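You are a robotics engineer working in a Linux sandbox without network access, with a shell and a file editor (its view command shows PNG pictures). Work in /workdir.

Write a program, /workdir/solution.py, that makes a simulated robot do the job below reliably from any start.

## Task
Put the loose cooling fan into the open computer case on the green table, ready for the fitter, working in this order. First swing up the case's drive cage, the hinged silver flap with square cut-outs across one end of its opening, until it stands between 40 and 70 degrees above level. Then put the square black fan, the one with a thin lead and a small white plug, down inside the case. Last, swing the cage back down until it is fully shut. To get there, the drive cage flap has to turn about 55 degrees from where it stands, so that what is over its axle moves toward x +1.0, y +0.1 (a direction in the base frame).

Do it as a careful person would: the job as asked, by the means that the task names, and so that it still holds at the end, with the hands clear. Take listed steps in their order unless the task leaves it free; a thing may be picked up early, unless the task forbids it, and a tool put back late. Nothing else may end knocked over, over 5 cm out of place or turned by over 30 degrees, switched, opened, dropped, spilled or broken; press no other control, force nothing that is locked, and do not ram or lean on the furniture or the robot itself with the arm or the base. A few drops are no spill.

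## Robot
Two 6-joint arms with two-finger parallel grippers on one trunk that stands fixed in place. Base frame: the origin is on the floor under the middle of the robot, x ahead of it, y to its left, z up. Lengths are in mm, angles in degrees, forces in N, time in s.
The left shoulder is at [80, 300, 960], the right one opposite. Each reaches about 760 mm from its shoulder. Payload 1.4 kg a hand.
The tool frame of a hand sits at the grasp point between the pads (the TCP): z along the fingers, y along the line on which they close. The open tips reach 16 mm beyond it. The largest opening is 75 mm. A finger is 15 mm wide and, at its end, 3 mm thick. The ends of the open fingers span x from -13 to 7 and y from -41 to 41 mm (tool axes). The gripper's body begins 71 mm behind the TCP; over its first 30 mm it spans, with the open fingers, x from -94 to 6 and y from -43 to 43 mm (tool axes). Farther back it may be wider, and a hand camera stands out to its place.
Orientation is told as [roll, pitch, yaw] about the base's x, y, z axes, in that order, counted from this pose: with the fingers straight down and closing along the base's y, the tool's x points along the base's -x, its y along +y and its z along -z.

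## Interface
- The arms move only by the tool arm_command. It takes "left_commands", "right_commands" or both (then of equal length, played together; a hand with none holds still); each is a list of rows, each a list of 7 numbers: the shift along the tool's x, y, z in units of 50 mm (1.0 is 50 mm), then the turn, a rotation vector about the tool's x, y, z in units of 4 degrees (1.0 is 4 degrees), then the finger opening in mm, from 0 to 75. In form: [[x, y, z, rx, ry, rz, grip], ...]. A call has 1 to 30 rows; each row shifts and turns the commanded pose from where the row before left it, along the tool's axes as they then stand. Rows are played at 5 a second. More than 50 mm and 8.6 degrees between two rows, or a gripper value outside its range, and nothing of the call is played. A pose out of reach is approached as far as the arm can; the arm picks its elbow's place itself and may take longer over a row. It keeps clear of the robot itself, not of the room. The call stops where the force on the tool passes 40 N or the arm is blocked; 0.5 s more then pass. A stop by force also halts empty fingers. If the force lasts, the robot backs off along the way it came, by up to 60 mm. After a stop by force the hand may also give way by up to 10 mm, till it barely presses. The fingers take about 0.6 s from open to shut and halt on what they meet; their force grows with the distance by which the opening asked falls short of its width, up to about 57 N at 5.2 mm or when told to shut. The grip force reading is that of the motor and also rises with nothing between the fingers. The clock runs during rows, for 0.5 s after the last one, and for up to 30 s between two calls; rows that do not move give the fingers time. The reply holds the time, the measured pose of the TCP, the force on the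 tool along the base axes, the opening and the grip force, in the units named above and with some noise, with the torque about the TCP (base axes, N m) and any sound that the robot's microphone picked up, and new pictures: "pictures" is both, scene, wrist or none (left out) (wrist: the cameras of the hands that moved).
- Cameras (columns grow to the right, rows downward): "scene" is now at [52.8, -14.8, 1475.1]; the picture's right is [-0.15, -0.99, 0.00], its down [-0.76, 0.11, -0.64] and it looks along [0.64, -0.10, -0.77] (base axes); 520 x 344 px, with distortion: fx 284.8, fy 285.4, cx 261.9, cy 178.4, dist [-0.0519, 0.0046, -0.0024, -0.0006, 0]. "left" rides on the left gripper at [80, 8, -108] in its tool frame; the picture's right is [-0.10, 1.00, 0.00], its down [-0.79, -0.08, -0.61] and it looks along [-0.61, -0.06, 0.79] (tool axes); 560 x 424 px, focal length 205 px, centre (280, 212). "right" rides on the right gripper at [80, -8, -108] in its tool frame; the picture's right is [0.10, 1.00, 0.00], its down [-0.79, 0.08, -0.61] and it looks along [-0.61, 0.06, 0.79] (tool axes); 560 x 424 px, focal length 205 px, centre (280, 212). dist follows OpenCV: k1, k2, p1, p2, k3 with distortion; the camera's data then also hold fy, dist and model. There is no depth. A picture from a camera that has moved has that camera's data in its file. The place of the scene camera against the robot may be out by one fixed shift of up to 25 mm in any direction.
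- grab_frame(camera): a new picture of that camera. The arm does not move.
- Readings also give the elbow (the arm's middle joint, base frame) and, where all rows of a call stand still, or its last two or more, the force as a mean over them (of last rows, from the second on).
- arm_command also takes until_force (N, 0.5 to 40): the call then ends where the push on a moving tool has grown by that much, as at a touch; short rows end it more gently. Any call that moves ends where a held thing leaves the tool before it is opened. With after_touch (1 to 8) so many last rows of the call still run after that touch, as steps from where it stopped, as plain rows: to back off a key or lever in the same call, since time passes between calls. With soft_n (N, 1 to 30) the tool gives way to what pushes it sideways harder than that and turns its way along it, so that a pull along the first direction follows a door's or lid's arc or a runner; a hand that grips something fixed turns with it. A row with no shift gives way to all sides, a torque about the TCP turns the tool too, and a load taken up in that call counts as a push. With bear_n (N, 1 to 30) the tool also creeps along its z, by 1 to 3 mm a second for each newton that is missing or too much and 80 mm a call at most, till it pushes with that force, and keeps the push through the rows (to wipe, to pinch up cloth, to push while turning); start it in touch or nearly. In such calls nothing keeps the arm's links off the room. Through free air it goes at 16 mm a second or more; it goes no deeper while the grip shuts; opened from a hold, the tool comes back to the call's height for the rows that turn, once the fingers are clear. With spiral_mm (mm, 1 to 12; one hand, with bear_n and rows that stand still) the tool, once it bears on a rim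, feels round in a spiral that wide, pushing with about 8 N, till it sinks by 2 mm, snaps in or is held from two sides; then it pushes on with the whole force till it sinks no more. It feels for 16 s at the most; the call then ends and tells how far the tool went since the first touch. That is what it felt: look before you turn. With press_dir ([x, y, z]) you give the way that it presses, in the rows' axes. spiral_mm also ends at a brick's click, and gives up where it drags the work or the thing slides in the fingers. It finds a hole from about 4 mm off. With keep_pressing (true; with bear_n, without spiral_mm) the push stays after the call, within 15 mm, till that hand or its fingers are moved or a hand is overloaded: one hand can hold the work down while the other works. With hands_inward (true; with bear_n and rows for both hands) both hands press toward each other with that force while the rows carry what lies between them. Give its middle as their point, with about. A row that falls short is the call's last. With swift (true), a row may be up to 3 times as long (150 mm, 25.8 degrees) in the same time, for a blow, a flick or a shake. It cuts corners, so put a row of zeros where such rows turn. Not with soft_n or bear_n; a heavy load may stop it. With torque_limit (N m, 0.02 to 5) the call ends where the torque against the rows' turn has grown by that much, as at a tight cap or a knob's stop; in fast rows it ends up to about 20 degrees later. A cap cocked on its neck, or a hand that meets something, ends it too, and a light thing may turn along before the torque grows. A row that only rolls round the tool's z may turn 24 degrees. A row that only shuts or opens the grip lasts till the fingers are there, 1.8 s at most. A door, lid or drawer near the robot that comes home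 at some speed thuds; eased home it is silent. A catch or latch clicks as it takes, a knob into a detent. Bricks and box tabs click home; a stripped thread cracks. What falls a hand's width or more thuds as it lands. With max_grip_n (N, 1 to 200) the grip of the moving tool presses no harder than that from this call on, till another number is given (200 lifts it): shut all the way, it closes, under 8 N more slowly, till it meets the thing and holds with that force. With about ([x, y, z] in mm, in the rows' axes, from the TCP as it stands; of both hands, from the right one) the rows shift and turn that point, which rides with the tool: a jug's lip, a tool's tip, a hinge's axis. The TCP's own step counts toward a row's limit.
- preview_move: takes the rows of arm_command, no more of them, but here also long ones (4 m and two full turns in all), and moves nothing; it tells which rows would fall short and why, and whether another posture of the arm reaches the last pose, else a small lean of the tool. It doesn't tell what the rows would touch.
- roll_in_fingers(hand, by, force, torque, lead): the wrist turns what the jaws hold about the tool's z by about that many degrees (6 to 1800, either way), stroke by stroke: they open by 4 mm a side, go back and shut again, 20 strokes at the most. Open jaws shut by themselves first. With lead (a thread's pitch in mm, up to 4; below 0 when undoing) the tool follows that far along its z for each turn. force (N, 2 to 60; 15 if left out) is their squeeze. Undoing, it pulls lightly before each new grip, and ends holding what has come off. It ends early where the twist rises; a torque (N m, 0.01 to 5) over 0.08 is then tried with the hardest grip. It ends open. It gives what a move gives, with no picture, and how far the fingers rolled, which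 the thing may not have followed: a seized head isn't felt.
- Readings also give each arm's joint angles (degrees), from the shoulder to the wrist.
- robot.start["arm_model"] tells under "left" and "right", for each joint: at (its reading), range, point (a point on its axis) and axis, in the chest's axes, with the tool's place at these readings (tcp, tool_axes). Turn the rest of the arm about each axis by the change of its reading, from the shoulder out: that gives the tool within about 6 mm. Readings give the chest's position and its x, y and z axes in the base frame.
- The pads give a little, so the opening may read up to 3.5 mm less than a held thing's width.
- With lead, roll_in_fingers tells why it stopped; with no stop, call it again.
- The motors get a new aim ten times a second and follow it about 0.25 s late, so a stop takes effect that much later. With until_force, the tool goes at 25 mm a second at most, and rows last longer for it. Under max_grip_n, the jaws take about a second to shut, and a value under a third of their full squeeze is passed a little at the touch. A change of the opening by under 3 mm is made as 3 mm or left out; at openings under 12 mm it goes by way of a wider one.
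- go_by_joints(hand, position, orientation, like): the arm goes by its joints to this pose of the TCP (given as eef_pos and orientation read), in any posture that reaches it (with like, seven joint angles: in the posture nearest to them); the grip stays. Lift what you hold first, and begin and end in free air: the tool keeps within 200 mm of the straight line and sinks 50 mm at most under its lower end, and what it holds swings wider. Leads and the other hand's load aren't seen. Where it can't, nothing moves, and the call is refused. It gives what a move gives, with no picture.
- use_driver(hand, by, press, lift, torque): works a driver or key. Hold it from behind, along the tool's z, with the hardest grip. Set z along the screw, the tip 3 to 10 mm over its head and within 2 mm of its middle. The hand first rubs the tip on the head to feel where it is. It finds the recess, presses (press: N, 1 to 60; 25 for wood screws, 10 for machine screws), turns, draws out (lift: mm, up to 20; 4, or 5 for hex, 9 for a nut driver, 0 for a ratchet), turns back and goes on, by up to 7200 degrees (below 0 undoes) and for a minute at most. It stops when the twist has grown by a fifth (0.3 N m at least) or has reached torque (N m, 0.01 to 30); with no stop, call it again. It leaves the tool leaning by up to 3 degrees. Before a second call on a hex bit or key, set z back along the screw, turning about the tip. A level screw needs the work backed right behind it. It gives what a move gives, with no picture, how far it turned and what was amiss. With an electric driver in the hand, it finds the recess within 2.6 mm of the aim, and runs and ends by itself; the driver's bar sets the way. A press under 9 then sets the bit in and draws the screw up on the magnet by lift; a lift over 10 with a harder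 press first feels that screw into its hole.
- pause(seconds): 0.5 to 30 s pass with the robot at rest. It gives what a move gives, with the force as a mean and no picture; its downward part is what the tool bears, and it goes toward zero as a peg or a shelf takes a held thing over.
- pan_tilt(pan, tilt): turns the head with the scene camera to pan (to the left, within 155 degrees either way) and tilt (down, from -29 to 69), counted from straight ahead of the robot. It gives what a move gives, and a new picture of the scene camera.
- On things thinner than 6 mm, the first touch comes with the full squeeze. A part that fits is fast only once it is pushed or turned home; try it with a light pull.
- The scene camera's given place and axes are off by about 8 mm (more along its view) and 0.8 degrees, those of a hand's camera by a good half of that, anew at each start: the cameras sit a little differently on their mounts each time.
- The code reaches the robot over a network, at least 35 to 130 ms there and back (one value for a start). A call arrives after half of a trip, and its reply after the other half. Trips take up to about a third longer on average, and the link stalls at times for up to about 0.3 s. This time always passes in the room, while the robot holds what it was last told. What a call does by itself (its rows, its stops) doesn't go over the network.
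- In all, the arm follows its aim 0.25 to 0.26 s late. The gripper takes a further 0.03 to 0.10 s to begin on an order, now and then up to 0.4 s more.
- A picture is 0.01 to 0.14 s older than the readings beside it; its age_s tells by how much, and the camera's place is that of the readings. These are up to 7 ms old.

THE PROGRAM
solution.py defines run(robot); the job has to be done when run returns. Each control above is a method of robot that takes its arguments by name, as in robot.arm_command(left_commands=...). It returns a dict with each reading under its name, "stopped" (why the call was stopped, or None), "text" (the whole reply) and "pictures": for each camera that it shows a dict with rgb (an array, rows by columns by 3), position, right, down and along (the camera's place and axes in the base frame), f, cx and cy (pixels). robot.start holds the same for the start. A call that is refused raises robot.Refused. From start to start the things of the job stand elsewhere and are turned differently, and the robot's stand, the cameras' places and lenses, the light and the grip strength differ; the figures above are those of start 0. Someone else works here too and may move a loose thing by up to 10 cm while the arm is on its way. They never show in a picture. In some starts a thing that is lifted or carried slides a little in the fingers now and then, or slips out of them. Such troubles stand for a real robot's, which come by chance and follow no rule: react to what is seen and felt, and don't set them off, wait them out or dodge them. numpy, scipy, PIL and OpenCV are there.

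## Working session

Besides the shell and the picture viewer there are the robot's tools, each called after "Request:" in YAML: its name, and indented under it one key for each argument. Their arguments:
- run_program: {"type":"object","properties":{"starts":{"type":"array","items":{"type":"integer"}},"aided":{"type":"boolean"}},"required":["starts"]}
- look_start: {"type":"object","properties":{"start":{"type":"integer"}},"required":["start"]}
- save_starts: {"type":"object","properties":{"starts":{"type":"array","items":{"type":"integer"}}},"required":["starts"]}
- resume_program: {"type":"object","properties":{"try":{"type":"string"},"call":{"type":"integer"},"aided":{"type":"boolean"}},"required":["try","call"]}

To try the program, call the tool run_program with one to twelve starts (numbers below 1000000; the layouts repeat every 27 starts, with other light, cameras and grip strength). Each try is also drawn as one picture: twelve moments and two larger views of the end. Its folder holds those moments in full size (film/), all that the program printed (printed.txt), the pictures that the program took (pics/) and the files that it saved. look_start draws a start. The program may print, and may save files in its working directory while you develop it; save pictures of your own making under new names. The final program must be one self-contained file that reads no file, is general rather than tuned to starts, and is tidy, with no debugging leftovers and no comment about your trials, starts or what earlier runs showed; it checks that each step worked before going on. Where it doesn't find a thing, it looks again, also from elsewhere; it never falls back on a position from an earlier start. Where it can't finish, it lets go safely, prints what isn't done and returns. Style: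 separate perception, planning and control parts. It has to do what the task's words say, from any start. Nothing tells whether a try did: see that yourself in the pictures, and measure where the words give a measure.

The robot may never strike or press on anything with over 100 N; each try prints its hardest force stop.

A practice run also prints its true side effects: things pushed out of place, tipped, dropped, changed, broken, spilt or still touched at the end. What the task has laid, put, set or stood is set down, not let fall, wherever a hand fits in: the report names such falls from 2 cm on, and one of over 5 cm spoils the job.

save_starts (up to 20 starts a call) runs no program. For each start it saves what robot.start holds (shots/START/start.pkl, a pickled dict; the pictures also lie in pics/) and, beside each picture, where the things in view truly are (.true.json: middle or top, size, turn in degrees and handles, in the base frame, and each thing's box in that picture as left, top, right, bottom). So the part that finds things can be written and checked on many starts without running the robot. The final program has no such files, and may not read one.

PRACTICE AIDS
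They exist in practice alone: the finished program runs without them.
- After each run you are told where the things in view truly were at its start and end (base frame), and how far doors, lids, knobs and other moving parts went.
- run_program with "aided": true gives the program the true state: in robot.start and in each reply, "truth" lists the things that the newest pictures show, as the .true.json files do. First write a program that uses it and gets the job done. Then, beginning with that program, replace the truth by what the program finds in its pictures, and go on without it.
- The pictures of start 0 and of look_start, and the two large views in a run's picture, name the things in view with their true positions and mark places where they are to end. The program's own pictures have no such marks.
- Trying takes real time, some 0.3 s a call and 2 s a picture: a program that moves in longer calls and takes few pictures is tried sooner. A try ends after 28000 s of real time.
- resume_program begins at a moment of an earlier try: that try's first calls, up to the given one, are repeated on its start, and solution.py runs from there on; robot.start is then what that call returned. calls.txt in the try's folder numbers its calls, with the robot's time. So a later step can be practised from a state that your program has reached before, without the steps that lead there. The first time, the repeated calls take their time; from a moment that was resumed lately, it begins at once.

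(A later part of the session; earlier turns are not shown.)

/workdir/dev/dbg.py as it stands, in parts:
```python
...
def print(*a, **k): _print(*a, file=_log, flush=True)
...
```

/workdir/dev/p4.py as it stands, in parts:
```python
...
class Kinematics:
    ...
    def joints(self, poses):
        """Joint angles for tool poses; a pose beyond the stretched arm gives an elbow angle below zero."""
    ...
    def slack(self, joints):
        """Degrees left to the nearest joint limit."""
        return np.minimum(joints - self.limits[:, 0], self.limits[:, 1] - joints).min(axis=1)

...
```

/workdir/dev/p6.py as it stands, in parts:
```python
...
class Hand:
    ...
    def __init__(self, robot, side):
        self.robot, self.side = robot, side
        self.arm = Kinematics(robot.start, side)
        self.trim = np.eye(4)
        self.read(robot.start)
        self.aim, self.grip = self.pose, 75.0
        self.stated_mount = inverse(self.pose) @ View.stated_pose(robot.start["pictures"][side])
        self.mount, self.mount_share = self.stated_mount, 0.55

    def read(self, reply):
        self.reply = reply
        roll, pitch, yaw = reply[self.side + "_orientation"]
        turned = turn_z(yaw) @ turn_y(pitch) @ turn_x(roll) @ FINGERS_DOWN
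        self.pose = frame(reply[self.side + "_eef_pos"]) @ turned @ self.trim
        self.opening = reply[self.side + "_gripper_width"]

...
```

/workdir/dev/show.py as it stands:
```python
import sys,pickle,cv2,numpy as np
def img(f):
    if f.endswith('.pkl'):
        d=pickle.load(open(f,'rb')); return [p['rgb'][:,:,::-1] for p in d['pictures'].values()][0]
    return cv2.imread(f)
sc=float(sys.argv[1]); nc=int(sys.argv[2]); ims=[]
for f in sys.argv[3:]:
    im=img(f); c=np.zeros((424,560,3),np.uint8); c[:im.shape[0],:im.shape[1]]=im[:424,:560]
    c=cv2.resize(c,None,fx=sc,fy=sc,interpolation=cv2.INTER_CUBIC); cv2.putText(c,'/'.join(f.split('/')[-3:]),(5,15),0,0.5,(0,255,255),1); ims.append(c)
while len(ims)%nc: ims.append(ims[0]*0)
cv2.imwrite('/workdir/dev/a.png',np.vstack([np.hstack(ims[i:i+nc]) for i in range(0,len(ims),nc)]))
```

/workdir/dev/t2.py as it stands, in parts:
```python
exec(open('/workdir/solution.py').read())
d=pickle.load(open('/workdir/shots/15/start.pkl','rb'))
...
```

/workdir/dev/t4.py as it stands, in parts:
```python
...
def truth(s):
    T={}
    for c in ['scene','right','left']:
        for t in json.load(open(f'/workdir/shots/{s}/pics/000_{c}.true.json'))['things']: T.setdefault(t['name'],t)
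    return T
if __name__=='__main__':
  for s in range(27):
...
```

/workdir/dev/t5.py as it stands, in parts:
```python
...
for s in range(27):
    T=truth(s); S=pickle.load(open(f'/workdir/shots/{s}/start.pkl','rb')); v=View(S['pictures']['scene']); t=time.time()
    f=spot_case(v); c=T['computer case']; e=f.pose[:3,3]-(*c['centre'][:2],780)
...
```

Request:
run_program:
  starts: [8,6,15]
  aided: true

```text
start 8: the program crashed; ended at 3 s after 2 calls; force stops 0; side effects: none; picture: runs/012_start8/film.png
truly, at the start (base frame, mm): drive cage flap middle [768.0, 17.0, 932.0], turned to -0.0 degrees (shut 0.0, open 95.0); case fan middle [556.0, -230.0, 792.0], turned 118.0 degrees; computer case middle [678.0, 35.0, 860.0], turned -89.0 degrees; kitchen scale tare button middle [544.0, 315.0, 799.0], slid to -0.0 (shut 0.0, open 2.0); power supply fan rotor middle [510.0, 155.0, 883.0], turned to 0.0 degrees (shut 0.0, open 360.0); fan rotor middle [556.0, -230.0, 794.0], turned to 0.0 degrees (shut 0.0, open 360.0); fan plug middle [570.0, -354.0, 783.0], turned -180.0 degrees; fan lead middle [614.0, -270.0, 781.0]; card slot cover middle [507.0, -77.0, 841.0], turned -89.0 degrees; kitchen scale middle [630.0, 370.0, 789.0], turned -90.0 degrees; processor fan rotor middle [607.0, 14.0, 844.0], turned to -0.0 degrees (shut 0.0, open 360.0); pass stamp middle [780.0, -280.0, 815.0], turned -100.0 degrees; low-profile memory module middle [680.0, 15.0, 805.0], turned -89.0 degrees; top blue drawer cabinet drawer middle [628.0, -140.0, 537.0], slid to 0.0 (shut 0.0, open 315.0)
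truly, at the end (base frame, mm): drive cage flap middle [768.0, 17.0, 932.0], turned to -0.0 degrees (shut 0.0, open 95.0); case fan middle [556.0, -230.0, 792.0], turned 118.0 degrees; computer case middle [678.0, 35.0, 860.0], turned -89.0 degrees; fan rotor middle [556.0, -230.0, 794.0], turned to 0.0 degrees (shut 0.0, open 360.0); fan plug middle [570.0, -354.0, 783.0], turned -180.0 degrees; power supply fan rotor middle [510.0, 155.0, 883.0], turned to 0.0 degrees (shut 0.0, open 360.0); fan lead middle [614.0, -270.0, 781.0]; card slot cover middle [507.0, -77.0, 841.0], turned -89.0 degrees; kitchen scale tare button middle [544.0, 315.0, 799.0], slid to -0.0 (shut 0.0, open 2.0); kitchen scale middle [630.0, 370.0, 789.0], turned -90.0 degrees; processor fan rotor middle [607.0, 14.0, 844.0], turned to -0.0 degrees (shut 0.0, open 360.0); pass stamp middle [780.0, -280.0, 815.0], turned -100.0 degrees; low-profile memory module middle [680.0, 15.0, 805.0], turned -89.0 degrees; top blue drawer cabinet drawer middle [628.0, -140.0, 537.0], slid to 0.0 (shut 0.0, open 315.0)
truly, parts that move: drive cage flap turns from 0 (shut) to 95 (open) degrees: -0 at the start, -0 to -0 on the way, -0 at the end; kitchen scale tare button slides from 0 (shut) to 2 (open) mm: -0 at the start, -0 to -0 on the way, -0 at the end; power supply fan rotor turns from 0 (shut) to 360 (open) degrees: 0 at the start, 0 to 0 on the way, 0 at the end; fan rotor turns from 0 (shut) to 360 (open) degrees: 0 at the start, 0 to 0 on the way, 0 at the end; processor fan rotor turns from 0 (shut) to 360 (open) degrees: -0 at the start, -0 to -0 on the way, -0 at the end; top blue drawer cabinet drawer slides from 0 (shut) to 315 (open) mm: 0 at the start, 0 to 0 on the way, 0 at the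 end
Traceback (most recent call last):
  File "solution.py", line 857, in run
    h.travel(PARKED[h.side], []); h.calibrate()
    ~~~~~~~~^^^^^^^^^^^^^^^^^^^^
  File "solution.py", line 805, in travel
    return self.move(way_across(self.arm, self.aim, goal, held, solids), stride, grip)
                     ~~~~~~~~~~^^^^^^^^^^^^^^^^^^^^^^^^^^^^^^^^^^^^^^^^
  File "solution.py", line 603, in way_across
    return ways[min(ways, key=lambda arch: strain(arm, np.array(ways[arch]), held, solids, 50).mean() + arch / 10)]
                ~~~^^^^^^^^^^^^^^^^^^^^^^^^^^^^^^^^^^^^^^^^^^^^^^^^^^^^^^^^^^^^^^^^^^^^^^^^^^^^^^^^^^^^^^^^^^^^^^^
  File "solution.py", line 603, in <lambda>
    return ways[min(ways, key=lambda arch: strain(arm, np.array(ways[arch]), held, solids, 50).mean() + arch / 10)]
                                           ~~~~~~^^^^^^^^^^^^^^^^^^^^^^^^^^^^^^^^^^^^^^^^^^^^^
  File "solution.py", line 583, in strain
    costs[free] += (20 * np.maximum(1 - distances / room, 0) ** 2).sum(axis=0) + UNFIT * (distances.min(axis=0) < 4)
                                                                                          ~~~~~~~~~~~~~^^^^^^^^
ValueError: zero-size array to reduction operation minimum which has no identity

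start 6: the program crashed; ended at 3 s after 2 calls; force stops 0; side effects: none; picture: runs/012_start6/film.png
truly, at the start (base frame, mm): drive cage flap middle [637.0, 272.0, 932.0], turned to -0.0 degrees (shut 0.0, open 95.0); case fan middle [579.0, 2.0, 794.0], turned 121.0 degrees; computer case middle [550.0, 303.0, 860.0], turned -97.0 degrees; processor fan rotor middle [477.0, 291.0, 844.0], turned to -0.0 degrees (shut 0.0, open 360.0); card slot cover middle [365.0, 216.0, 841.0], turned -97.0 degrees; power supply fan rotor middle [400.0, 444.0, 883.0], turned to 0.0 degrees (shut 0.0, open 360.0); low-profile memory module middle [550.0, 283.0, 805.0], turned -97.0 degrees; fan plug middle [470.0, -104.0, 782.0], turned 180.0 degrees; dust brush middle [677.0, -210.0, 786.0], turned -180.0 degrees; graphics card middle [692.0, -342.0, 787.0], turned -180.0 degrees; fan lead middle [554.0, -45.0, 782.0]; kitchen scale middle [530.0, 620.0, 789.0], turned -90.0 degrees; fan rotor middle [579.0, 2.0, 796.0], turned to 0.0 degrees (shut 0.0, open 360.0); top grey drawer cabinet drawer middle [528.0, -230.0, 537.0], slid to 0.0 (shut 0.0, open 315.0); pass stamp middle [680.0, -30.0, 815.0], turned -100.0 degrees; top blue drawer cabinet drawer middle [528.0, 110.0, 537.0], slid to 0.0 (shut 0.0, open 315.0)
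truly, at the end (base frame, mm): drive cage flap middle [637.0, 272.0, 932.0], turned to -0.0 degrees (shut 0.0, open 95.0); case fan middle [579.0, 2.0, 794.0], turned 121.0 degrees; computer case middle [550.0, 303.0, 860.0], turned -97.0 degrees; processor fan rotor middle [477.0, 291.0, 844.0], turned to 0.0 degrees (shut 0.0, open 360.0); card slot cover middle [365.0, 216.0, 841.0], turned -97.0 degrees; fan plug middle [470.0, -104.0, 782.0], turned 180.0 degrees; low-profile memory module middle [550.0, 283.0, 805.0], turned -97.0 degrees; dust brush middle [677.0, -210.0, 786.0], turned -180.0 degrees; graphics card middle [692.0, -342.0, 787.0], turned -180.0 degrees; fan lead middle [554.0, -45.0, 782.0]; fan rotor middle [579.0, 2.0, 796.0], turned to 0.0 degrees (shut 0.0, open 360.0); top grey drawer cabinet drawer middle [528.0, -230.0, 537.0], slid to 0.0 (shut 0.0, open 315.0); pass stamp middle [680.0, -30.0, 815.0], turned -100.0 degrees; kitchen scale middle [530.0, 620.0, 789.0], turned -90.0 degrees
truly, parts that move: drive cage flap turns from 0 (shut) to 95 (open) degrees: -0 at the start, -0 to -0 on the way, -0 at the end; processor fan rotor turns from 0 (shut) to 360 (open) degrees: -0 at the start, -0 to -0 on the way, 0 at the end; power supply fan rotor turns from 0 (shut) to 360 (open) degrees: 0 at the start, 0 to 0 on the way, 0 at the end; fan rotor turns from 0 (shut) to 360 (open) degrees: 0 at the start, 0 to 0 on the way, 0 at the end; top grey drawer cabinet drawer slides from 0 (shut) to 315 (open) mm: 0 at the start, 0 to 0 on the way, 0 at the end; top blue drawer cabinet drawer slides from 0 (shut) to 315 (open) mm: 0 at the start, 0 to 0 on the way, 0 at the end
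Traceback (most recent call last):
  File "solution.py", line 857, in run
    h.travel(PARKED[h.side], []); h.calibrate()
    ~~~~~~~~^^^^^^^^^^^^^^^^^^^^
  File "solution.py", line 805, in travel
    return self.move(way_across(self.arm, self.aim, goal, held, solids), stride, grip)
                     ~~~~~~~~~~^^^^^^^^^^^^^^^^^^^^^^^^^^^^^^^^^^^^^^^^
  File "solution.py", line 603, in way_across
    return ways[min(ways, key=lambda arch: strain(arm, np.array(ways[arch]), held, solids, 50).mean() + arch / 10)]
                ~~~^^^^^^^^^^^^^^^^^^^^^^^^^^^^^^^^^^^^^^^^^^^^^^^^^^^^^^^^^^^^^^^^^^^^^^^^^^^^^^^^^^^^^^^^^^^^^^^
  File "solution.py", line 603, in <lambda>
    return ways[min(ways, key=lambda arch: strain(arm, np.array(ways[arch]), held, solids, 50).mean() + arch / 10)]
                                           ~~~~~~^^^^^^^^^^^^^^^^^^^^^^^^^^^^^^^^^^^^^^^^^^^^^
  File "solution.py", line 583, in strain
    costs[free] += (20 * np.maximum(1 - distances / room, 0) ** 2).sum(axis=0) + UNFIT * (distances.min(axis=0) < 4)
                                                                                          ~~~~~~~~~~~~~^^^^^^^^
ValueError: zero-size array to reduction operation minimum which has no identity

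start 15: the program crashed; ended at 3 s after 2 calls; force stops 0; side effects: none; picture: runs/012_start15/film.png
truly, at the start (base frame, mm): drive cage flap middle [725.0, 61.0, 932.0], turned to -0.0 degrees (shut 0.0, open 95.0); case fan middle [490.0, -212.0, 792.0], turned 120.0 degrees; computer case middle [635.0, 82.0, 860.0], turned -90.0 degrees; fan rotor middle [490.0, -212.0, 794.0], turned to 0.0 degrees (shut 0.0, open 360.0); fan plug middle [520.0, -304.0, 783.0], turned -180.0 degrees; power supply fan rotor middle [469.0, 204.0, 883.0], turned to 0.0 degrees (shut 0.0, open 360.0); fan lead middle [551.0, -233.0, 781.0]; kitchen scale tare button middle [494.0, 365.0, 799.0], slid to -0.0 (shut 0.0, open 2.0); card slot cover middle [462.0, -28.0, 841.0], turned -90.0 degrees; kitchen scale middle [580.0, 420.0, 789.0], turned -90.0 degrees; pass stamp middle [730.0, -230.0, 815.0], turned -100.0 degrees; dust brush middle [727.0, -410.0, 786.0], turned -180.0 degrees; processor fan rotor middle [564.0, 61.0, 844.0], turned to -0.0 degrees (shut 0.0, open 360.0); top grey drawer cabinet drawer middle [578.0, -430.0, 537.0], slid to 0.0 (shut 0.0, open 315.0); low-profile memory module middle [637.0, 62.0, 805.0], turned -90.0 degrees; graphics card middle [742.0, -542.0, 787.0], turned -180.0 degrees
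truly, at the end (base frame, mm): drive cage flap middle [725.0, 61.0, 932.0], turned to -0.0 degrees (shut 0.0, open 95.0); case fan middle [490.0, -212.0, 792.0], turned 120.0 degrees; computer case middle [635.0, 82.0, 860.0], turned -90.0 degrees; fan rotor middle [490.0, -212.0, 794.0], turned to 0.0 degrees (shut 0.0, open 360.0); fan plug middle [520.0, -304.0, 783.0], turned -180.0 degrees; fan lead middle [551.0, -233.0, 781.0]; power supply fan rotor middle [469.0, 204.0, 883.0], turned to 0.0 degrees (shut 0.0, open 360.0); card slot cover middle [462.0, -28.0, 841.0], turned -90.0 degrees; kitchen scale tare button middle [494.0, 365.0, 799.0], slid to -0.0 (shut 0.0, open 2.0); pass stamp middle [730.0, -230.0, 815.0], turned -100.0 degrees; dust brush middle [727.0, -410.0, 786.0], turned -180.0 degrees; kitchen scale middle [580.0, 420.0, 789.0], turned -90.0 degrees; processor fan rotor middle [564.0, 61.0, 844.0], turned to -0.0 degrees (shut 0.0, open 360.0); top grey drawer cabinet drawer middle [578.0, -430.0, 537.0], slid to 0.0 (shut 0.0, open 315.0); graphics card middle [742.0, -542.0, 787.0], turned -180.0 degrees; low-profile memory module middle [637.0, 62.0, 805.0], turned -90.0 degrees
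truly, parts that move: drive cage flap turns from 0 (shut) to 95 (open) degrees: -0 at the start, -0 to -0 on the way, -0 at the end; fan rotor turns from 0 (shut) to 360 (open) degrees: 0 at the start, 0 to 0 on the way, 0 at the end; power supply fan rotor turns from 0 (shut) to 360 (open) degrees: 0 at the start, 0 to 0 on the way, 0 at the end; kitchen scale tare button slides from 0 (shut) to 2 (open) mm: -0 at the start, -0 to -0 on the way, -0 at the end; processor fan rotor turns from 0 (shut) to 360 (open) degrees: -0 at the start, -0 to -0 on the way, -0 at the end; top grey drawer cabinet drawer slides from 0 (shut) to 315 (open) mm: 0 at the start, 0 to 0 on the way, 0 at the end
Traceback (most recent call last):
  File "solution.py", line 857, in run
    h.travel(PARKED[h.side], []); h.calibrate()
    ~~~~~~~~^^^^^^^^^^^^^^^^^^^^
  File "solution.py", line 805, in travel
    return self.move(way_across(self.arm, self.aim, goal, held, solids), stride, grip)
                     ~~~~~~~~~~^^^^^^^^^^^^^^^^^^^^^^^^^^^^^^^^^^^^^^^^
  File "solution.py", line 603, in way_across
    return ways[min(ways, key=lambda arch: strain(arm, np.array(ways[arch]), held, solids, 50).mean() + arch / 10)]
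                ~~~^^^^^^^^^^^^^^^^^^^^^^^^^^^^^^^^^^^^^^^^^^^^^^^^^^^^^^^^^^^^^^^^^^^^^^^^^^^^^^^^^^^^^^^^^^^^^^^
  File "solution.py", line 603, in <lambda>
    return ways[min(ways, key=lambda arch: strain(arm, np.array(ways[arch]), held, solids, 50).mean() + arch / 10)]
                                           ~~~~~~^^^^^^^^^^^^^^^^^^^^^^^^^^^^^^^^^^^^^^^^^^^^^
  File "solution.py", line 583, in strain
    costs[free] += (20 * np.maximum(1 - distances / room, 0) ** 2).sum(axis=0) + UNFIT * (distances.min(axis=0) < 4)
                                                                                          ~~~~~~~~~~~~~^^^^^^^^
ValueError: zero-size array to reduction operation minimum which has no identity
```

```bash
cd /workdir/dev; cat > mock.py <<'E'
# offline smoke test: perfect arm, static pictures
import sys,pickle,json,copy,os,numpy as np,time
from scipy.spatial.transform import Rotation as Ro
def load(s):
    g={}; os.makedirs('/tmp/mock',exist_ok=True); os.chdir('/tmp/mock'); exec(compile(open('/workdir/solution.py').read(),'/workdir/solution.py','exec'),g); return g
class Mock:
    class Refused(Exception): pass
    def __init__(m,s,g):
        m.g=g; m.start=pickle.load(open(f'/workdir/shots/{s}/start.pkl','rb')); T={}
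        for c in ['scene','right','left']:
            for t in json.load(open(f'/workdir/shots/{s}/pics/000_{c}.true.json'))['things']: T.setdefault(t['name'],t)
        m.start['truth']=list(T.values()); m.T=T; m.P={}; m.w={'left':75,'right':75}; m.n=0; m.clock=0; m.K={}; m.worst=99; m.pics=0
        for side in m.w:
            r,p,y=m.start[side+'_orientation']; m.P[side]=g['frame'](m.start[side+'_eef_pos'])@g['turn_z'](y)@g['turn_y'](p)@g['turn_x'](r)@g['FINGERS_DOWN']; m.K[side]=g['Kinematics'](m.start,side)
    def reply(m):
        r=dict(m.start); r['stopped']=None; r['clock']=m.clock; m.n+=1
        for side,P in m.P.items():
            r[side+'_eef_pos']=P[:3,3].tolist(); r[side+'_orientation']=Ro.from_matrix((P@m.g['inverse'](m.g['FINGERS_DOWN']))[:3,:3]).as_euler('xyz',degrees=True).tolist(); r[side+'_gripper_width']=max(m.w[side],1.4 if side=='right' else 0)
        return r
    def arm_command(m,left_commands=None,right_commands=None,**k):
        m.pics+=k.get('pictures','none')!='none'
        for side,rows in (('left',left_commands),('right',right_commands)):
            for row in rows or []:
                row=np.array(row); assert len(rows)<=30 and np.linalg.norm(row[:3])<=1 and np.linalg.norm(row[3:6])*4<=8.6 and 0<=row[6]<=75,row
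                m.P[side]=m.P[side]@m.g['frame'](row[:3]*50,row[3:6]*4); m.w[side]=row[6]; m.clock+=0.2
                K=m.K[side]; m.worst=min(m.worst,K.slack(K.joints(m.P[side][None]))[0])
        m.clock+=0.5; return m.reply()
    def grab_frame(m,camera): m.pics+=1; return m.reply()
    def pan_tilt(m,pan,tilt): m.pics+=1; return m.reply()
    def pause(m,seconds): m.clock+=seconds; return m.reply()
if __name__=='__main__':
  for s in sys.argv[1:]:
    g=load(s); m=Mock(s,g); t=time.time()
    if os.path.exists('/workdir/dev/mockpatch.py'): exec(open('/workdir/dev/mockpatch.py').read(),dict(g=g,m=m,np=np))
    g['run'](m); print(s,'calls',m.n,'pics',m.pics,'clock %.0f'%m.clock,'worst slack %.1f'%m.worst,'cpu %.0f'%(time.time()-t))
E
cat > mockpatch.py <<'E'
g['fit_case']=lambda view,case,angle,shift: g['Fit'](case,100,110)
E
sed -i 's/h.travel(PARKED\[h.side\], \[\])/h.travel(PARKED[h.side], [table_solid(frame((0, 0, TABLE_HEIGHT)))])/' e8.py; ./mk.sh p0.py p1.py p2.py p3.py p4.py p5.py p6.py dbg.py e8.py; python3 mock.py 8 6
```

```text
8 calls 70 pics 21 clock 86 worst slack 2.5 cpu 3
6 calls 69 pics 21 clock 84 worst slack 2.3 cpu 3
```

Request:
run_program:
  starts: [8,6,15]
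  aided: true

```text
start 8: the program ran to its end; ended at 114 s after 79 calls; force stops 0; side effects: none; picture: runs/013_start8/film.png
truly, at the start (base frame, mm): drive cage flap middle [768.0, 17.0, 932.0], turned to -0.0 degrees (shut 0.0, open 95.0); case fan middle [556.0, -230.0, 792.0], turned 118.0 degrees; computer case middle [678.0, 35.0, 860.0], turned -89.0 degrees; kitchen scale tare button middle [544.0, 315.0, 799.0], slid to -0.0 (shut 0.0, open 2.0); power supply fan rotor middle [510.0, 155.0, 883.0], turned to 0.0 degrees (shut 0.0, open 360.0); fan rotor middle [556.0, -230.0, 794.0], turned to 0.0 degrees (shut 0.0, open 360.0); fan plug middle [570.0, -354.0, 783.0], turned -180.0 degrees; fan lead middle [614.0, -270.0, 781.0]; card slot cover middle [507.0, -77.0, 841.0], turned -89.0 degrees; kitchen scale middle [630.0, 370.0, 789.0], turned -90.0 degrees; processor fan rotor middle [607.0, 14.0, 844.0], turned to -0.0 degrees (shut 0.0, open 360.0); pass stamp middle [780.0, -280.0, 815.0], turned -100.0 degrees; low-profile memory module middle [680.0, 15.0, 805.0], turned -89.0 degrees; top blue drawer cabinet drawer middle [628.0, -140.0, 537.0], slid to 0.0 (shut 0.0, open 315.0)
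truly, at the end (base frame, mm): drive cage flap middle [768.0, 17.0, 932.0], turned to -0.0 degrees (shut 0.0, open 95.0); case fan middle [556.0, -230.0, 792.0], turned 118.0 degrees; computer case middle [678.0, 35.0, 860.0], turned -89.0 degrees; fan plug middle [570.0, -354.0, 783.0], turned -180.0 degrees; fan rotor middle [556.0, -230.0, 794.0], turned to 0.0 degrees (shut 0.0, open 360.0); fan lead middle [614.0, -270.0, 781.0]; kitchen scale tare button middle [544.0, 315.0, 799.0], slid to -0.0 (shut 0.0, open 2.0); power supply fan rotor middle [510.0, 155.0, 883.0], turned to 0.0 degrees (shut 0.0, open 360.0); card slot cover middle [507.0, -77.0, 841.0], turned -89.0 degrees; kitchen scale middle [630.0, 370.0, 789.0], turned -90.0 degrees
truly, parts that move: drive cage flap turns from 0 (shut) to 95 (open) degrees: -0 at the start, -0 to 51.5 on the way, -0 at the end; kitchen scale tare button slides from 0 (shut) to 2 (open) mm: -0 at the start, -0 to -0 on the way, -0 at the end; power supply fan rotor turns from 0 (shut) to 360 (open) degrees: 0 at the start, 0 to 0 on the way, 0 at the end; fan rotor turns from 0 (shut) to 360 (open) degrees: 0 at the start, 0 to 0 on the way, 0 at the end; processor fan rotor turns from 0 (shut) to 360 (open) degrees: -0 at the start, -0 to -0 on the way, 0 at the end; top blue drawer cabinet drawer slides from 0 (shut) to 315 (open) mm: 0 at the start, 0 to 0 on the way, 0 at the end

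start 6: the program ran to its end; ended at 106 s after 75 calls; force stops 0; side effects: none; picture: runs/013_start6/film.png
truly, at the start (base frame, mm): drive cage flap middle [637.0, 272.0, 932.0], turned to -0.0 degrees (shut 0.0, open 95.0); case fan middle [579.0, 2.0, 794.0], turned 121.0 degrees; computer case middle [550.0, 303.0, 860.0], turned -97.0 degrees; processor fan rotor middle [477.0, 291.0, 844.0], turned to -0.0 degrees (shut 0.0, open 360.0); card slot cover middle [365.0, 216.0, 841.0], turned -97.0 degrees; power supply fan rotor middle [400.0, 444.0, 883.0], turned to 0.0 degrees (shut 0.0, open 360.0); low-profile memory module middle [550.0, 283.0, 805.0], turned -97.0 degrees; fan plug middle [470.0, -104.0, 782.0], turned 180.0 degrees; dust brush middle [677.0, -210.0, 786.0], turned -180.0 degrees; graphics card middle [692.0, -342.0, 787.0], turned -180.0 degrees; fan lead middle [554.0, -45.0, 782.0]; kitchen scale middle [530.0, 620.0, 789.0], turned -90.0 degrees; fan rotor middle [579.0, 2.0, 796.0], turned to 0.0 degrees (shut 0.0, open 360.0); top grey drawer cabinet drawer middle [528.0, -230.0, 537.0], slid to 0.0 (shut 0.0, open 315.0); pass stamp middle [680.0, -30.0, 815.0], turned -100.0 degrees; top blue drawer cabinet drawer middle [528.0, 110.0, 537.0], slid to 0.0 (shut 0.0, open 315.0)
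truly, at the end (base frame, mm): drive cage flap middle [637.0, 272.0, 932.0], turned to -0.0 degrees (shut 0.0, open 95.0); case fan middle [579.0, 2.0, 794.0], turned 121.0 degrees; computer case middle [550.0, 303.0, 860.0], turned -97.0 degrees; card slot cover middle [365.0, 215.0, 841.0], turned -97.0 degrees; processor fan rotor middle [477.0, 291.0, 844.0], turned to 0.0 degrees (shut 0.0, open 360.0); kitchen scale middle [530.0, 620.0, 789.0], turned -90.0 degrees; low-profile memory module middle [550.0, 283.0, 805.0], turned -97.0 degrees; graphics card middle [692.0, -342.0, 787.0], turned -180.0 degrees; fan plug middle [470.0, -104.0, 782.0], turned 180.0 degrees; dust brush middle [677.0, -210.0, 786.0], turned -180.0 degrees
truly, parts that move: drive cage flap turns from 0 (shut) to 95 (open) degrees: -0 at the start, -0 to 54.6 on the way, -0 at the end; processor fan rotor turns from 0 (shut) to 360 (open) degrees: -0 at the start, -0 to -0 on the way, 0 at the end; power supply fan rotor turns from 0 (shut) to 360 (open) degrees: 0 at the start, 0 to 0 on the way, 0 at the end; fan rotor turns from 0 (shut) to 360 (open) degrees: 0 at the start, 0 to 0 on the way, 0 at the end; top grey drawer cabinet drawer slides from 0 (shut) to 315 (open) mm: 0 at the start, 0 to 0 on the way, 0 at the end; top blue drawer cabinet drawer slides from 0 (shut) to 315 (open) mm: 0 at the start, 0 to 0 on the way, 0 at the end

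start 15: the program ran to its end; ended at 106 s after 80 calls; force stops 0; side effects: none; picture: runs/013_start15/film.png
truly, at the start (base frame, mm): drive cage flap middle [725.0, 61.0, 932.0], turned to -0.0 degrees (shut 0.0, open 95.0); case fan middle [490.0, -212.0, 792.0], turned 120.0 degrees; computer case middle [635.0, 82.0, 860.0], turned -90.0 degrees; fan rotor middle [490.0, -212.0, 794.0], turned to 0.0 degrees (shut 0.0, open 360.0); fan plug middle [520.0, -304.0, 783.0], turned -180.0 degrees; power supply fan rotor middle [469.0, 204.0, 883.0], turned to 0.0 degrees (shut 0.0, open 360.0); fan lead middle [551.0, -233.0, 781.0]; kitchen scale tare button middle [494.0, 365.0, 799.0], slid to -0.0 (shut 0.0, open 2.0); card slot cover middle [462.0, -28.0, 841.0], turned -90.0 degrees; kitchen scale middle [580.0, 420.0, 789.0], turned -90.0 degrees; pass stamp middle [730.0, -230.0, 815.0], turned -100.0 degrees; dust brush middle [727.0, -410.0, 786.0], turned -180.0 degrees; processor fan rotor middle [564.0, 61.0, 844.0], turned to -0.0 degrees (shut 0.0, open 360.0); top grey drawer cabinet drawer middle [578.0, -430.0, 537.0], slid to 0.0 (shut 0.0, open 315.0); low-profile memory module middle [637.0, 62.0, 805.0], turned -90.0 degrees; graphics card middle [742.0, -542.0, 787.0], turned -180.0 degrees
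truly, at the end (base frame, mm): drive cage flap middle [725.0, 61.0, 932.0], turned to -0.0 degrees (shut 0.0, open 95.0); case fan middle [490.0, -212.0, 792.0], turned 120.0 degrees; computer case middle [635.0, 81.0, 860.0], turned -90.0 degrees; fan plug middle [520.0, -304.0, 783.0], turned -180.0 degrees; fan rotor middle [490.0, -212.0, 794.0], turned to 0.0 degrees (shut 0.0, open 360.0); kitchen scale tare button middle [494.0, 365.0, 799.0], slid to -0.0 (shut 0.0, open 2.0); power supply fan rotor middle [469.0, 203.0, 883.0], turned to -0.0 degrees (shut 0.0, open 360.0); fan lead middle [551.0, -233.0, 781.0]; kitchen scale middle [580.0, 420.0, 789.0], turned -90.0 degrees; dust brush middle [727.0, -410.0, 786.0], turned -180.0 degrees
truly, parts that move: drive cage flap turns from 0 (shut) to 95 (open) degrees: -0 at the start, -0 to 55.3 on the way, -0 at the end; fan rotor turns from 0 (shut) to 360 (open) degrees: 0 at the start, 0 to 0 on the way, 0 at the end; power supply fan rotor turns from 0 (shut) to 360 (open) degrees: 0 at the start, 0 to 0 on the way, -0 at the end; kitchen scale tare button slides from 0 (shut) to 2 (open) mm: -0 at the start, -0 to -0 on the way, -0 at the end; processor fan rotor turns from 0 (shut) to 360 (open) degrees: -0 at the start, -0 to -0 on the way, 0 at the end; top grey drawer cabinet drawer slides from 0 (shut) to 315 (open) mm: 0 at the start, 0 to 0 on the way, 0 at the end
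```

```bash
cd /workdir/runs; for s in 8 6 15; do echo == $s; cat 013_start$s/log.txt; done
```

```text
== 8
calib left 0.89 [ 2.   1.2 -4.6]
calib right 0.81 [ 3.2 -0.5 -5.7]
calib right 0.91 [ 3.2 -0.5 -5.8]
scene 0.87 [681.5  38.7 801.4][-0.8 -0.8  1.2] true [678.  35. 780.][0. 0. 1.]
  fit 2 0.84 245 trim [  5.4  17.6 -10.2][ 0.5  1.  -1.3] flap -0.0
case [680.3  33.3 781.2][0.  0.  1.2]
style [ 32. -13.  60.  81.] 5.960495209126689
  fit 3 0.82 217 trim [-0.3 -1.2  1. ][ 0.5  1.  -1.1] flap -0.0
  fit 4 0.85 156 trim [-2.3 -2.   1.3][ 0.4  1.  -1.1] flap -0.0
in True 35.6 p [725.3  66.4 940.8] err [-0.2  0.1  1.5] [0.2 0.  0.1] F [-13.1, 5.8, -0.9] w 55.0 0.1 | fan [556.0, -230.0, 792.0] 118.0 0 rotor 0.0 flap -0.0 
a -3 True lag [ 0.8  6.6 -3.5][-0.5 -0.3 -0.2] err [  0.8 -11.5   7.9][1.2 0.1 0.3] [6.1, -2.9, -0.8] -0.0
a 5 True lag [-0.  17.  -9.1][-2.  -0.1 -0.2] err [  0.7 -10.7   5.2][ 1.5 -0.2 -0. ] [6.6, -4.4, -0.8] 0.2
a 13 True lag [ -0.4  37.8 -16. ][-5.3  0.  -0.5] err [  0.6 -21.7   4.6][ 3.3 -0.1  0.4] [8.2, -4.4, -2.4] 1.0
a 21 True lag [ -1.3  51.3 -16.9][-7.8 -0.3 -0.6] err [  1.1 -14.2  -1.3][2.5 0.3 0.1] [6.6, -3.4, -2.3] 10.8
a 29 True lag [ -2.9  55.2 -13.5][-8.4 -1.2 -0.9] err [ 2.1 -4.  -4. ][0.6 0.9 0.3] [2.6, -2.1, -2.9] 22.0
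a 37 True lag [-3.3 47.1 -7.7][-7.4 -1.2 -0.7] err [ 0.2  8.2 -5. ][-1.  -0.  -0.2] [0.1, 0.4, -2.3] 35.6
a 44 True lag [-2.8 36.  -1.9][-6.4 -0.9 -0.5] err [-0.7 11.2 -5.2][-1.  -0.2 -0.2] [-9.7, 3.6, -2.5] 43.3
a 50 True lag [ 1.8 22.2  0.7][-4.6 -0.3 -0.2] err [-4.7 13.8 -1.9][-1.8 -0.7 -0.2] [-7.5, 2.7, -1.2] 50.6
a 55 True lag [ 6.3 19.   1.3][-3.9  0.5 -0. ] err [-4.5  3.1 -0.5][-0.7 -0.8 -0.2] [-6.5, 1.5, -0.8] 51.3
a 55 True lag [ 7.9 16.6  1.6][-3.3  0.7 -0.1] err [-1.6  2.4 -0.1][-0.6 -0.1  0.1] [-9.5, 3.5, -1.6] 51.4
relax [  0.6 -10.2   3.9][0.5 0.1 0.3]
  fit 5 0.76 57 trim [-1.1 -1.2 -9.4][-2.1  0.9 -0.8] flap 51.5
  fit 6 0.75 93 trim [ 6.7 -0.6 -5.6][-1.5  0.  -3.3] flap 51.5
  fit 8 0.88 31 trim [ 8.   2.4 -7.2][-0.9  0.6 -2.4] flap 51.5
  fit 9 0.88 25 trim [10.2  3.1 -7.1][-0.9  0.9 -2.6] flap 51.5
over True [ 1.  -7.   2.5][ 0.5 -0.1  0. ]
a 55 True lag [  2.9 -12.9   1.6][ 1.3 -0.   0.1] err [-1.9  5.9  0.7][-0.7 -0.  -0.1] [2.7, -1.6, 2.1] 51.4
a 47 True lag [  4.4 -17.6  -0.2][ 3.2  0.8 -0.3] err [-1.6  4.7  1.1][-1.9 -0.9  0.4] [5.8, -2.2, 1.2] 43.4
a 39 True lag [ 4.9 -4.9 -1.3][ 1.1  0.8 -0.3] err [ -0.5 -12.7   1.2][ 2.1 -0.   0.1] [0.8, -1.0, -0.3] 27.3
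a 31 True lag [ 1.7  3.2 -4.1][ 0.4  0.3 -0.4] err [ 3.2 -8.1  2.8][0.6 0.5 0. ] [7.7, -2.7, -0.8] 22.2
a 23 True lag [-2.4  4.1 -3.9][ 0.3 -0.1 -0.2] err [ 4.2 -0.9 -0.2][ 0.1  0.4 -0.2] [4.1, -1.8, -0.5] 18.3
a 15 True lag [-3.7 -0.2 -0.5][ 0.3 -0.3 -0.2] err [ 1.3  4.3 -3.4][0.  0.2 0. ] [-1.7, 1.6, -0.9] 13.1
a 8 True lag [ -3.3 -15.5   6.7][ 2.1 -0.3 -0.1] err [-0.4 15.  -7.7][-1.8  0.  -0.2] [-4.0, 2.9, 1.7] 10.8
a 3 True lag [ -2.5 -24.4   9.4][ 3.6 -0.2  0.1] err [-0.8  8.7 -3.4][-1.5 -0.1 -0.2] [-7.1, 4.3, 1.4] -0.0
home [ -0.9 -38.3  12.7][ 5.1 -0.   0.3] [-0.8, 1.3, 4.5] -0.0
  fit 10 0.84 147 trim [ 1.2 -1.8  2.2][ 0.8  1.  -1.5] flap -0.0
== 6
calib left 0.86 [ 4.7 -2.5 -2.8]
calib right 0.94 [-5.1  1.8 14.4]
scene 0.9 [541.5 333.4 783.9][ 0.8  0.6 -6.7] true [550. 303. 780.][ 0.  0. -7.]
  fit 2 0.89 207 trim [ 35.1  -2.3 -19.9][-1.4 -1.1 -3.7] flap -0.0
case [555.9 296.4 776.1][ 0.   0.  -6.7]
style [-20.  -0.  60.  68.] 0.0006050270918160233
  fit 3 0.85 189 trim [-1.6  0.1 -0.8][-1.3 -0.6 -3.5] flap -0.0
  fit 4 0.85 162 trim [-4.4 -0.4 -0.5][-1.4 -0.8 -3.5] flap -0.0
in True 32.6 p [592.5 279.9 939.3] err [-6.5  8.5  5. ] [1.4 0.7 2.2] F [-15.4, 1.7, 4.7] w 55.0 0.7 | fan [579.0, 2.0, 794.0] 121.0 2 rotor 0.0 flap -0.0 
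a -3 True lag [-15.6  13.5   8.7][-3.2 -4.5  0. ] err [  6.7 -10.3   1.8][ 1.7  1.8 -0.2] [-12.1, 2.3, 3.8] -0.0
a 5 True lag [-22.2  35.2  -3.1][-5.8 -5.1  0.5] err [  6.4 -21.9  10. ][ 2.6  0.6 -0.4] [-2.1, 3.1, -3.6] 0.0
a 13 True lag [-28.   49.7  -8.8][-8.1 -5.3  1. ] err [  5.5 -15.    3.5][ 2.4  0.2 -0.4] [-2.6, 4.2, -4.7] 9.0
a 21 False lag [-32.2  51.9  -7.4][-9.1 -6.4  1. ] err [ 4.3 -2.4 -2.8][ 0.9  1.1 -0. ] [-4.6, 5.5, -4.0] 20.6
a 29 False lag [-36.3  56.5  -6.7][-10.1  -7.6   0.9] err [ 4.2 -4.7 -2.6][1.1 1.2 0. ] [-6.9, 6.4, -2.9] 26.2
a 37 True lag [-38.1  34.6  -0.8][-6.2 -8.1  0.3] err [ 2.  22.3 -3.8][-4.   0.5  0.3] [-3.8, 5.0, -1.3] 43.9
a 44 True lag [-39.7  23.1   4.6][-4.3 -8.4 -0. ] err [ 1.7 11.4 -4.9][-2.   0.4  0.2] [-7.1, 5.6, -1.7] 44.9
a 50 True lag [-41.8  17.1   9.6][-3.8 -8.8  0.3] err [ 1.8  5.7 -5.1][-0.5  0.4 -0.4] [-10.5, 6.2, 1.0] 47.4
a 55 True lag [-44.2  11.4  14.5][-3.8 -9.3  1. ] err [ 2.2  5.2 -5.3][ 0.   0.5 -0.7] [-14.1, 6.4, 2.4] 51.6
a 55 True lag [-46.3   0.5  17.3][-2.3 -9.8  1.4] err [ 2.  10.  -3.1][-1.5  0.5 -0.5] [-11.7, 7.1, 4.8] 54.6
relax [ 5.1 23.7 -3.9][-4.3  1.1  0.4]
  fit 5 0.42 39 trim [  2.7 -18.9  -5.7][ 2.7 -0.9  3.5] flap 48.5
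  fit 6 0.42 52 trim [  5.2 -21.9  -4.8][ 3.  -0.3  4.7] flap 48.5
  fit 8 0.79 61 trim [-1.2  7.5 -3. ][-0.5 -1.2 -1.9] flap 48.5
  fit 9 0.47 36 trim [-4.8 12.2 -6. ][-3.4 -3.4 -1.5] flap 48.5
over True [-0.2 -1.2  2.2][0.6 0.4 0. ]
a 55 True lag [-1.1 -5.9  2.3][ 0.6  0.1 -0.1] err [ 0.9  4.7 -0.1][-0.   0.3  0.1] [1.3, 0.6, 1.5] 48.5
a 47 True lag [-2.1 -8.3 -0.5][ 1.8 -0.3 -0.2] err [0.9 2.4 2.6][-1.2  0.4  0.2] [3.7, 0.3, 1.5] 40.1
a 39 True lag [-2.8 -1.4 -2.8][ 0.7 -0.5 -0.2] err [ 0.7 -6.9  2.3][ 1.1  0.3 -0.1] [2.9, 0.3, -1.9] 28.8
a 31 True lag [-2.5  1.  -3. ][ 0.1 -0.4 -0.1] err [-0.3 -2.5  0.2][ 0.6 -0.1 -0. ] [3.9, -0.2, -0.3] 23.8
a 23 True lag [-1.8 -0.7 -3. ][ 0.5 -0.3 -0.2] err [-0.7  1.7 -0.1][-0.4 -0.1  0. ] [4.2, 0.8, 0.4] 18.0
a 15 True lag [ -1.1 -10.2   0. ][ 1.9 -0.3 -0.2] err [-0.7  9.5 -3.2][-1.4 -0.1  0. ] [1.4, 0.1, 1.3] 12.9
a 8 True lag [ -0.9 -14.7   2.2][ 2.4 -0.2 -0.2] err [-0.2  4.4 -2.3][-0.5 -0.1 -0. ] [-0.9, 0.2, 3.3] 1.3
a 3 True lag [ -1.  -27.6   4.8][ 4.4 -0.3 -0.3] err [-0.  12.8 -3.6][-2.   0.1  0.1] [-2.5, 0.4, 5.0] -0.0
home [ -1.5 -43.    3.8][ 7.  -0.6 -0.4] [-1.8, 0.1, 6.0] -0.0
  fit 10 0.88 109 trim [ 0.5 -0.2 -0.3][-1.2 -1.7 -4. ] flap -0.0
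== 15
calib left 0.89 [-0.6  6.9  4. ]
calib right 0.85 [-9.   2.4  2.4]
scene 0.82 [650.5  65.8 769. ][-0.4 -0.   0. ] true [635.  82. 780.][0. 0. 0.]
  fit 2 0.83 192 trim [-11.6  -2.3  22.6][ 0.1 -2.   1.7] flap -0.0
case [633.3  79.2 782.1][0. 0. 0.]
style [-6. -3. 60. 71.] 0.3773815772024238
  fit 3 0.81 195 trim [ 0.6 -0.6 -0.1][ 0.5 -1.8  1.9] flap -0.0
  fit 4 0.76 177 trim [-1.  -1.7 -1.3][ 0.3 -2.3  1.8] flap -0.0
in True 33.2 p [675.8  74.6 942.6] err [-3.2  1.1  2.3] [0.6 0.8 0.4] F [-13.6, 6.7, 1.1] w 55.0 0.5 | fan [490.0, -212.0, 792.0] 120.0 0 rotor 0.0 flap -0.0 
a -3 True lag [-2.1  6.7  1.3][-1.1 -1.1 -0.6] err [  1.3 -10.    6.6][1.  0.3 0.6] [-6.2, 3.1, -1.1] -0.0
a 5 True lag [-3.1 16.4 -6.2][-2.  -1.  -0.8] err [ 1.  -9.8  7.3][ 0.9 -0.   0.2] [4.6, -4.4, 0.2] 1.6
a 13 True lag [ -2.9  32.  -14.3][-4.3 -0.7 -0.9] err [ -0.2 -16.1   6.8][ 2.2 -0.4  0.2] [3.5, -1.6, -3.8] 4.2
a 21 True lag [ -2.5  44.5 -18.3][-6.4 -0.5 -1.4] err [ -0.  -13.1   2.4][ 2.1 -0.1  0.5] [-0.1, 0.4, -5.3] 12.2
a 29 True lag [ -1.6  46.4 -16.9][-6.7 -0.5 -2.2] err [-0.3 -2.  -1.6][0.2 0.  0.8] [0.6, -0.9, -4.6] 24.2
a 37 True lag [-1.8 36.1 -9.5][-5.5 -0.4 -1.7] err [-0.1 10.5 -6.6][-1.1 -0.1 -0.4] [-5.7, 2.8, -5.5] 38.3
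a 44 True lag [-1.7 23.2 -1.3][-4.2 -0.4 -1.1] err [-0.4 12.9 -7.7][-1.3 -0.  -0.7] [-8.0, 4.9, -4.3] 45.8
a 50 True lag [-0.1 12.2  3.5][-2.6 -0.3 -0.6] err [-1.7 10.9 -4.4][-1.6 -0.1 -0.5] [-9.8, 4.4, -2.4] 51.4
a 55 True lag [2.  3.9 6.7][-1.4 -0.3 -0. ] err [-2.1  8.2 -3.1][-1.1  0.  -0.6] [-10.5, 3.7, -1.1] 55.1
a 55 True lag [ 4.2 -4.5  9.4][-0.4 -0.3  0.4] err [-2.2  8.3 -2.8][-1.  -0.  -0.5] [-4.0, -1.4, 1.8] 55.3
relax [-0.5 14.7 -3.6][-2.6 -0.2 -0.7]
  fit 5 0.73 21 trim [-1.4  2.9 -6.7][-1.9 -4.4  2.6] flap 46.4
  fit 6 0.75 80 trim [-0.7  1.2  1.4][ 0.6 -2.   1.9] flap 46.4
  fit 8 0.69 43 trim [ 2.6  9.8 -9.5][-0.5 -2.5  0.8] flap 46.4
  fit 9 0.79 27 trim [  4.3   9.9 -12.2][-0.5 -3.3  1.4] flap 46.4
over True [ 2.4 -5.9  4.5][0.5 0.2 0.1]
a 55 True lag [ 4.8 -8.3  2.8][1.5 0.5 0.7] err [-2.3  2.4  1.5][-1.  -0.3 -0.6] [5.9, -4.2, 2.6] 45.7
a 47 True lag [ 4.   0.3 -1.4][ 0.7  0.7 -0.1] err [ 0.8 -8.7  4.1][ 0.8 -0.2  0.8] [2.6, -1.2, -0.2] 32.5
a 39 True lag [-0.6  6.2 -4.4][-0.3  0.3 -0.2] err [ 4.6 -5.9  2.9][1.  0.4 0.1] [5.6, -2.4, 0.1] 27.7
a 31 True lag [-2.1  5.1 -4.8][-0.3 -0.1 -0.4] err [1.6 1.  0.4][0.  0.4 0.2] [7.1, -2.6, -0.2] 24.1
a 23 True lag [-2.9  3.3 -3. ][-0.1 -0.5 -0.1] err [ 0.9  1.9 -1.8][-0.3  0.3 -0.3] [6.8, -3.0, -0.4] 17.4
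a 15 True lag [-3.8 -4.1 -0.7][ 0.9 -0.7  0.1] err [ 0.8  7.4 -2.4][-0.9  0.3 -0.2] [5.3, -1.8, 0.6] 12.0
a 8 True lag [ -3.3 -12.1   2.9][ 2.1 -0.5  0.6] err [-0.3  7.9 -3.8][-1.2 -0.2 -0.5] [-0.4, 1.1, 1.8] 3.0
a 3 True lag [ -2.7 -25.3   9.3][ 3.6 -0.2  0.9] err [-0.4 12.9 -7.1][-1.6 -0.4 -0.3] [-4.7, 3.3, 2.2] -0.0
home [ -0.2 -38.9  11.1][ 5.5 -0.   1.6] [-1.2, 1.3, 4.4] -0.0
  fit 10 0.86 106 trim [ 2.4 -0.2  1.4][ 0.6 -2.7  1.7] flap -0.0
```

```bash
cd /workdir/dev; python3 show.py 1.0 3 ../runs/013_start8/v0{2,5,6,7,8}.pkl ../runs/013_start6/v0{2,6,7}.pkl ../runs/013_start15/v07.pkl; grep -ih -o "sound[^.]*\." ../runs/013_start*/calls.txt | sort | uniq -c; head -c 600 ../runs/013_start8/calls.txt
```

```text
1 1.8 s arm_command
2 2.6 s arm_command
3 5.3 s arm_command
4 7.3 s arm_command
5 8.2 s arm_command
6 10.2 s arm_command
7 11.0 s arm_command
8 11.5 s grab_frame
9 19.1 s arm_command
10 19.9 s arm_command
11 22.5 s arm_command
12 23.4 s arm_command
13 24.2 s arm_command
14 25.8 s arm_command
15 26.6 s arm_command
16 27.4 s arm_command
17 28.2 s arm_command
18 29.0 s arm_command
19 30.4 s arm_command
20 31.3 s arm_command
21 32.1 s arm_command
22 32.9 s arm_command
23 34.2 s arm_command
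24 35.6 s arm_command
25 36.6 s arm_command
26 37.5 s arm_command
27 38.9 s arm_command
28 39.6 s arm_command
```

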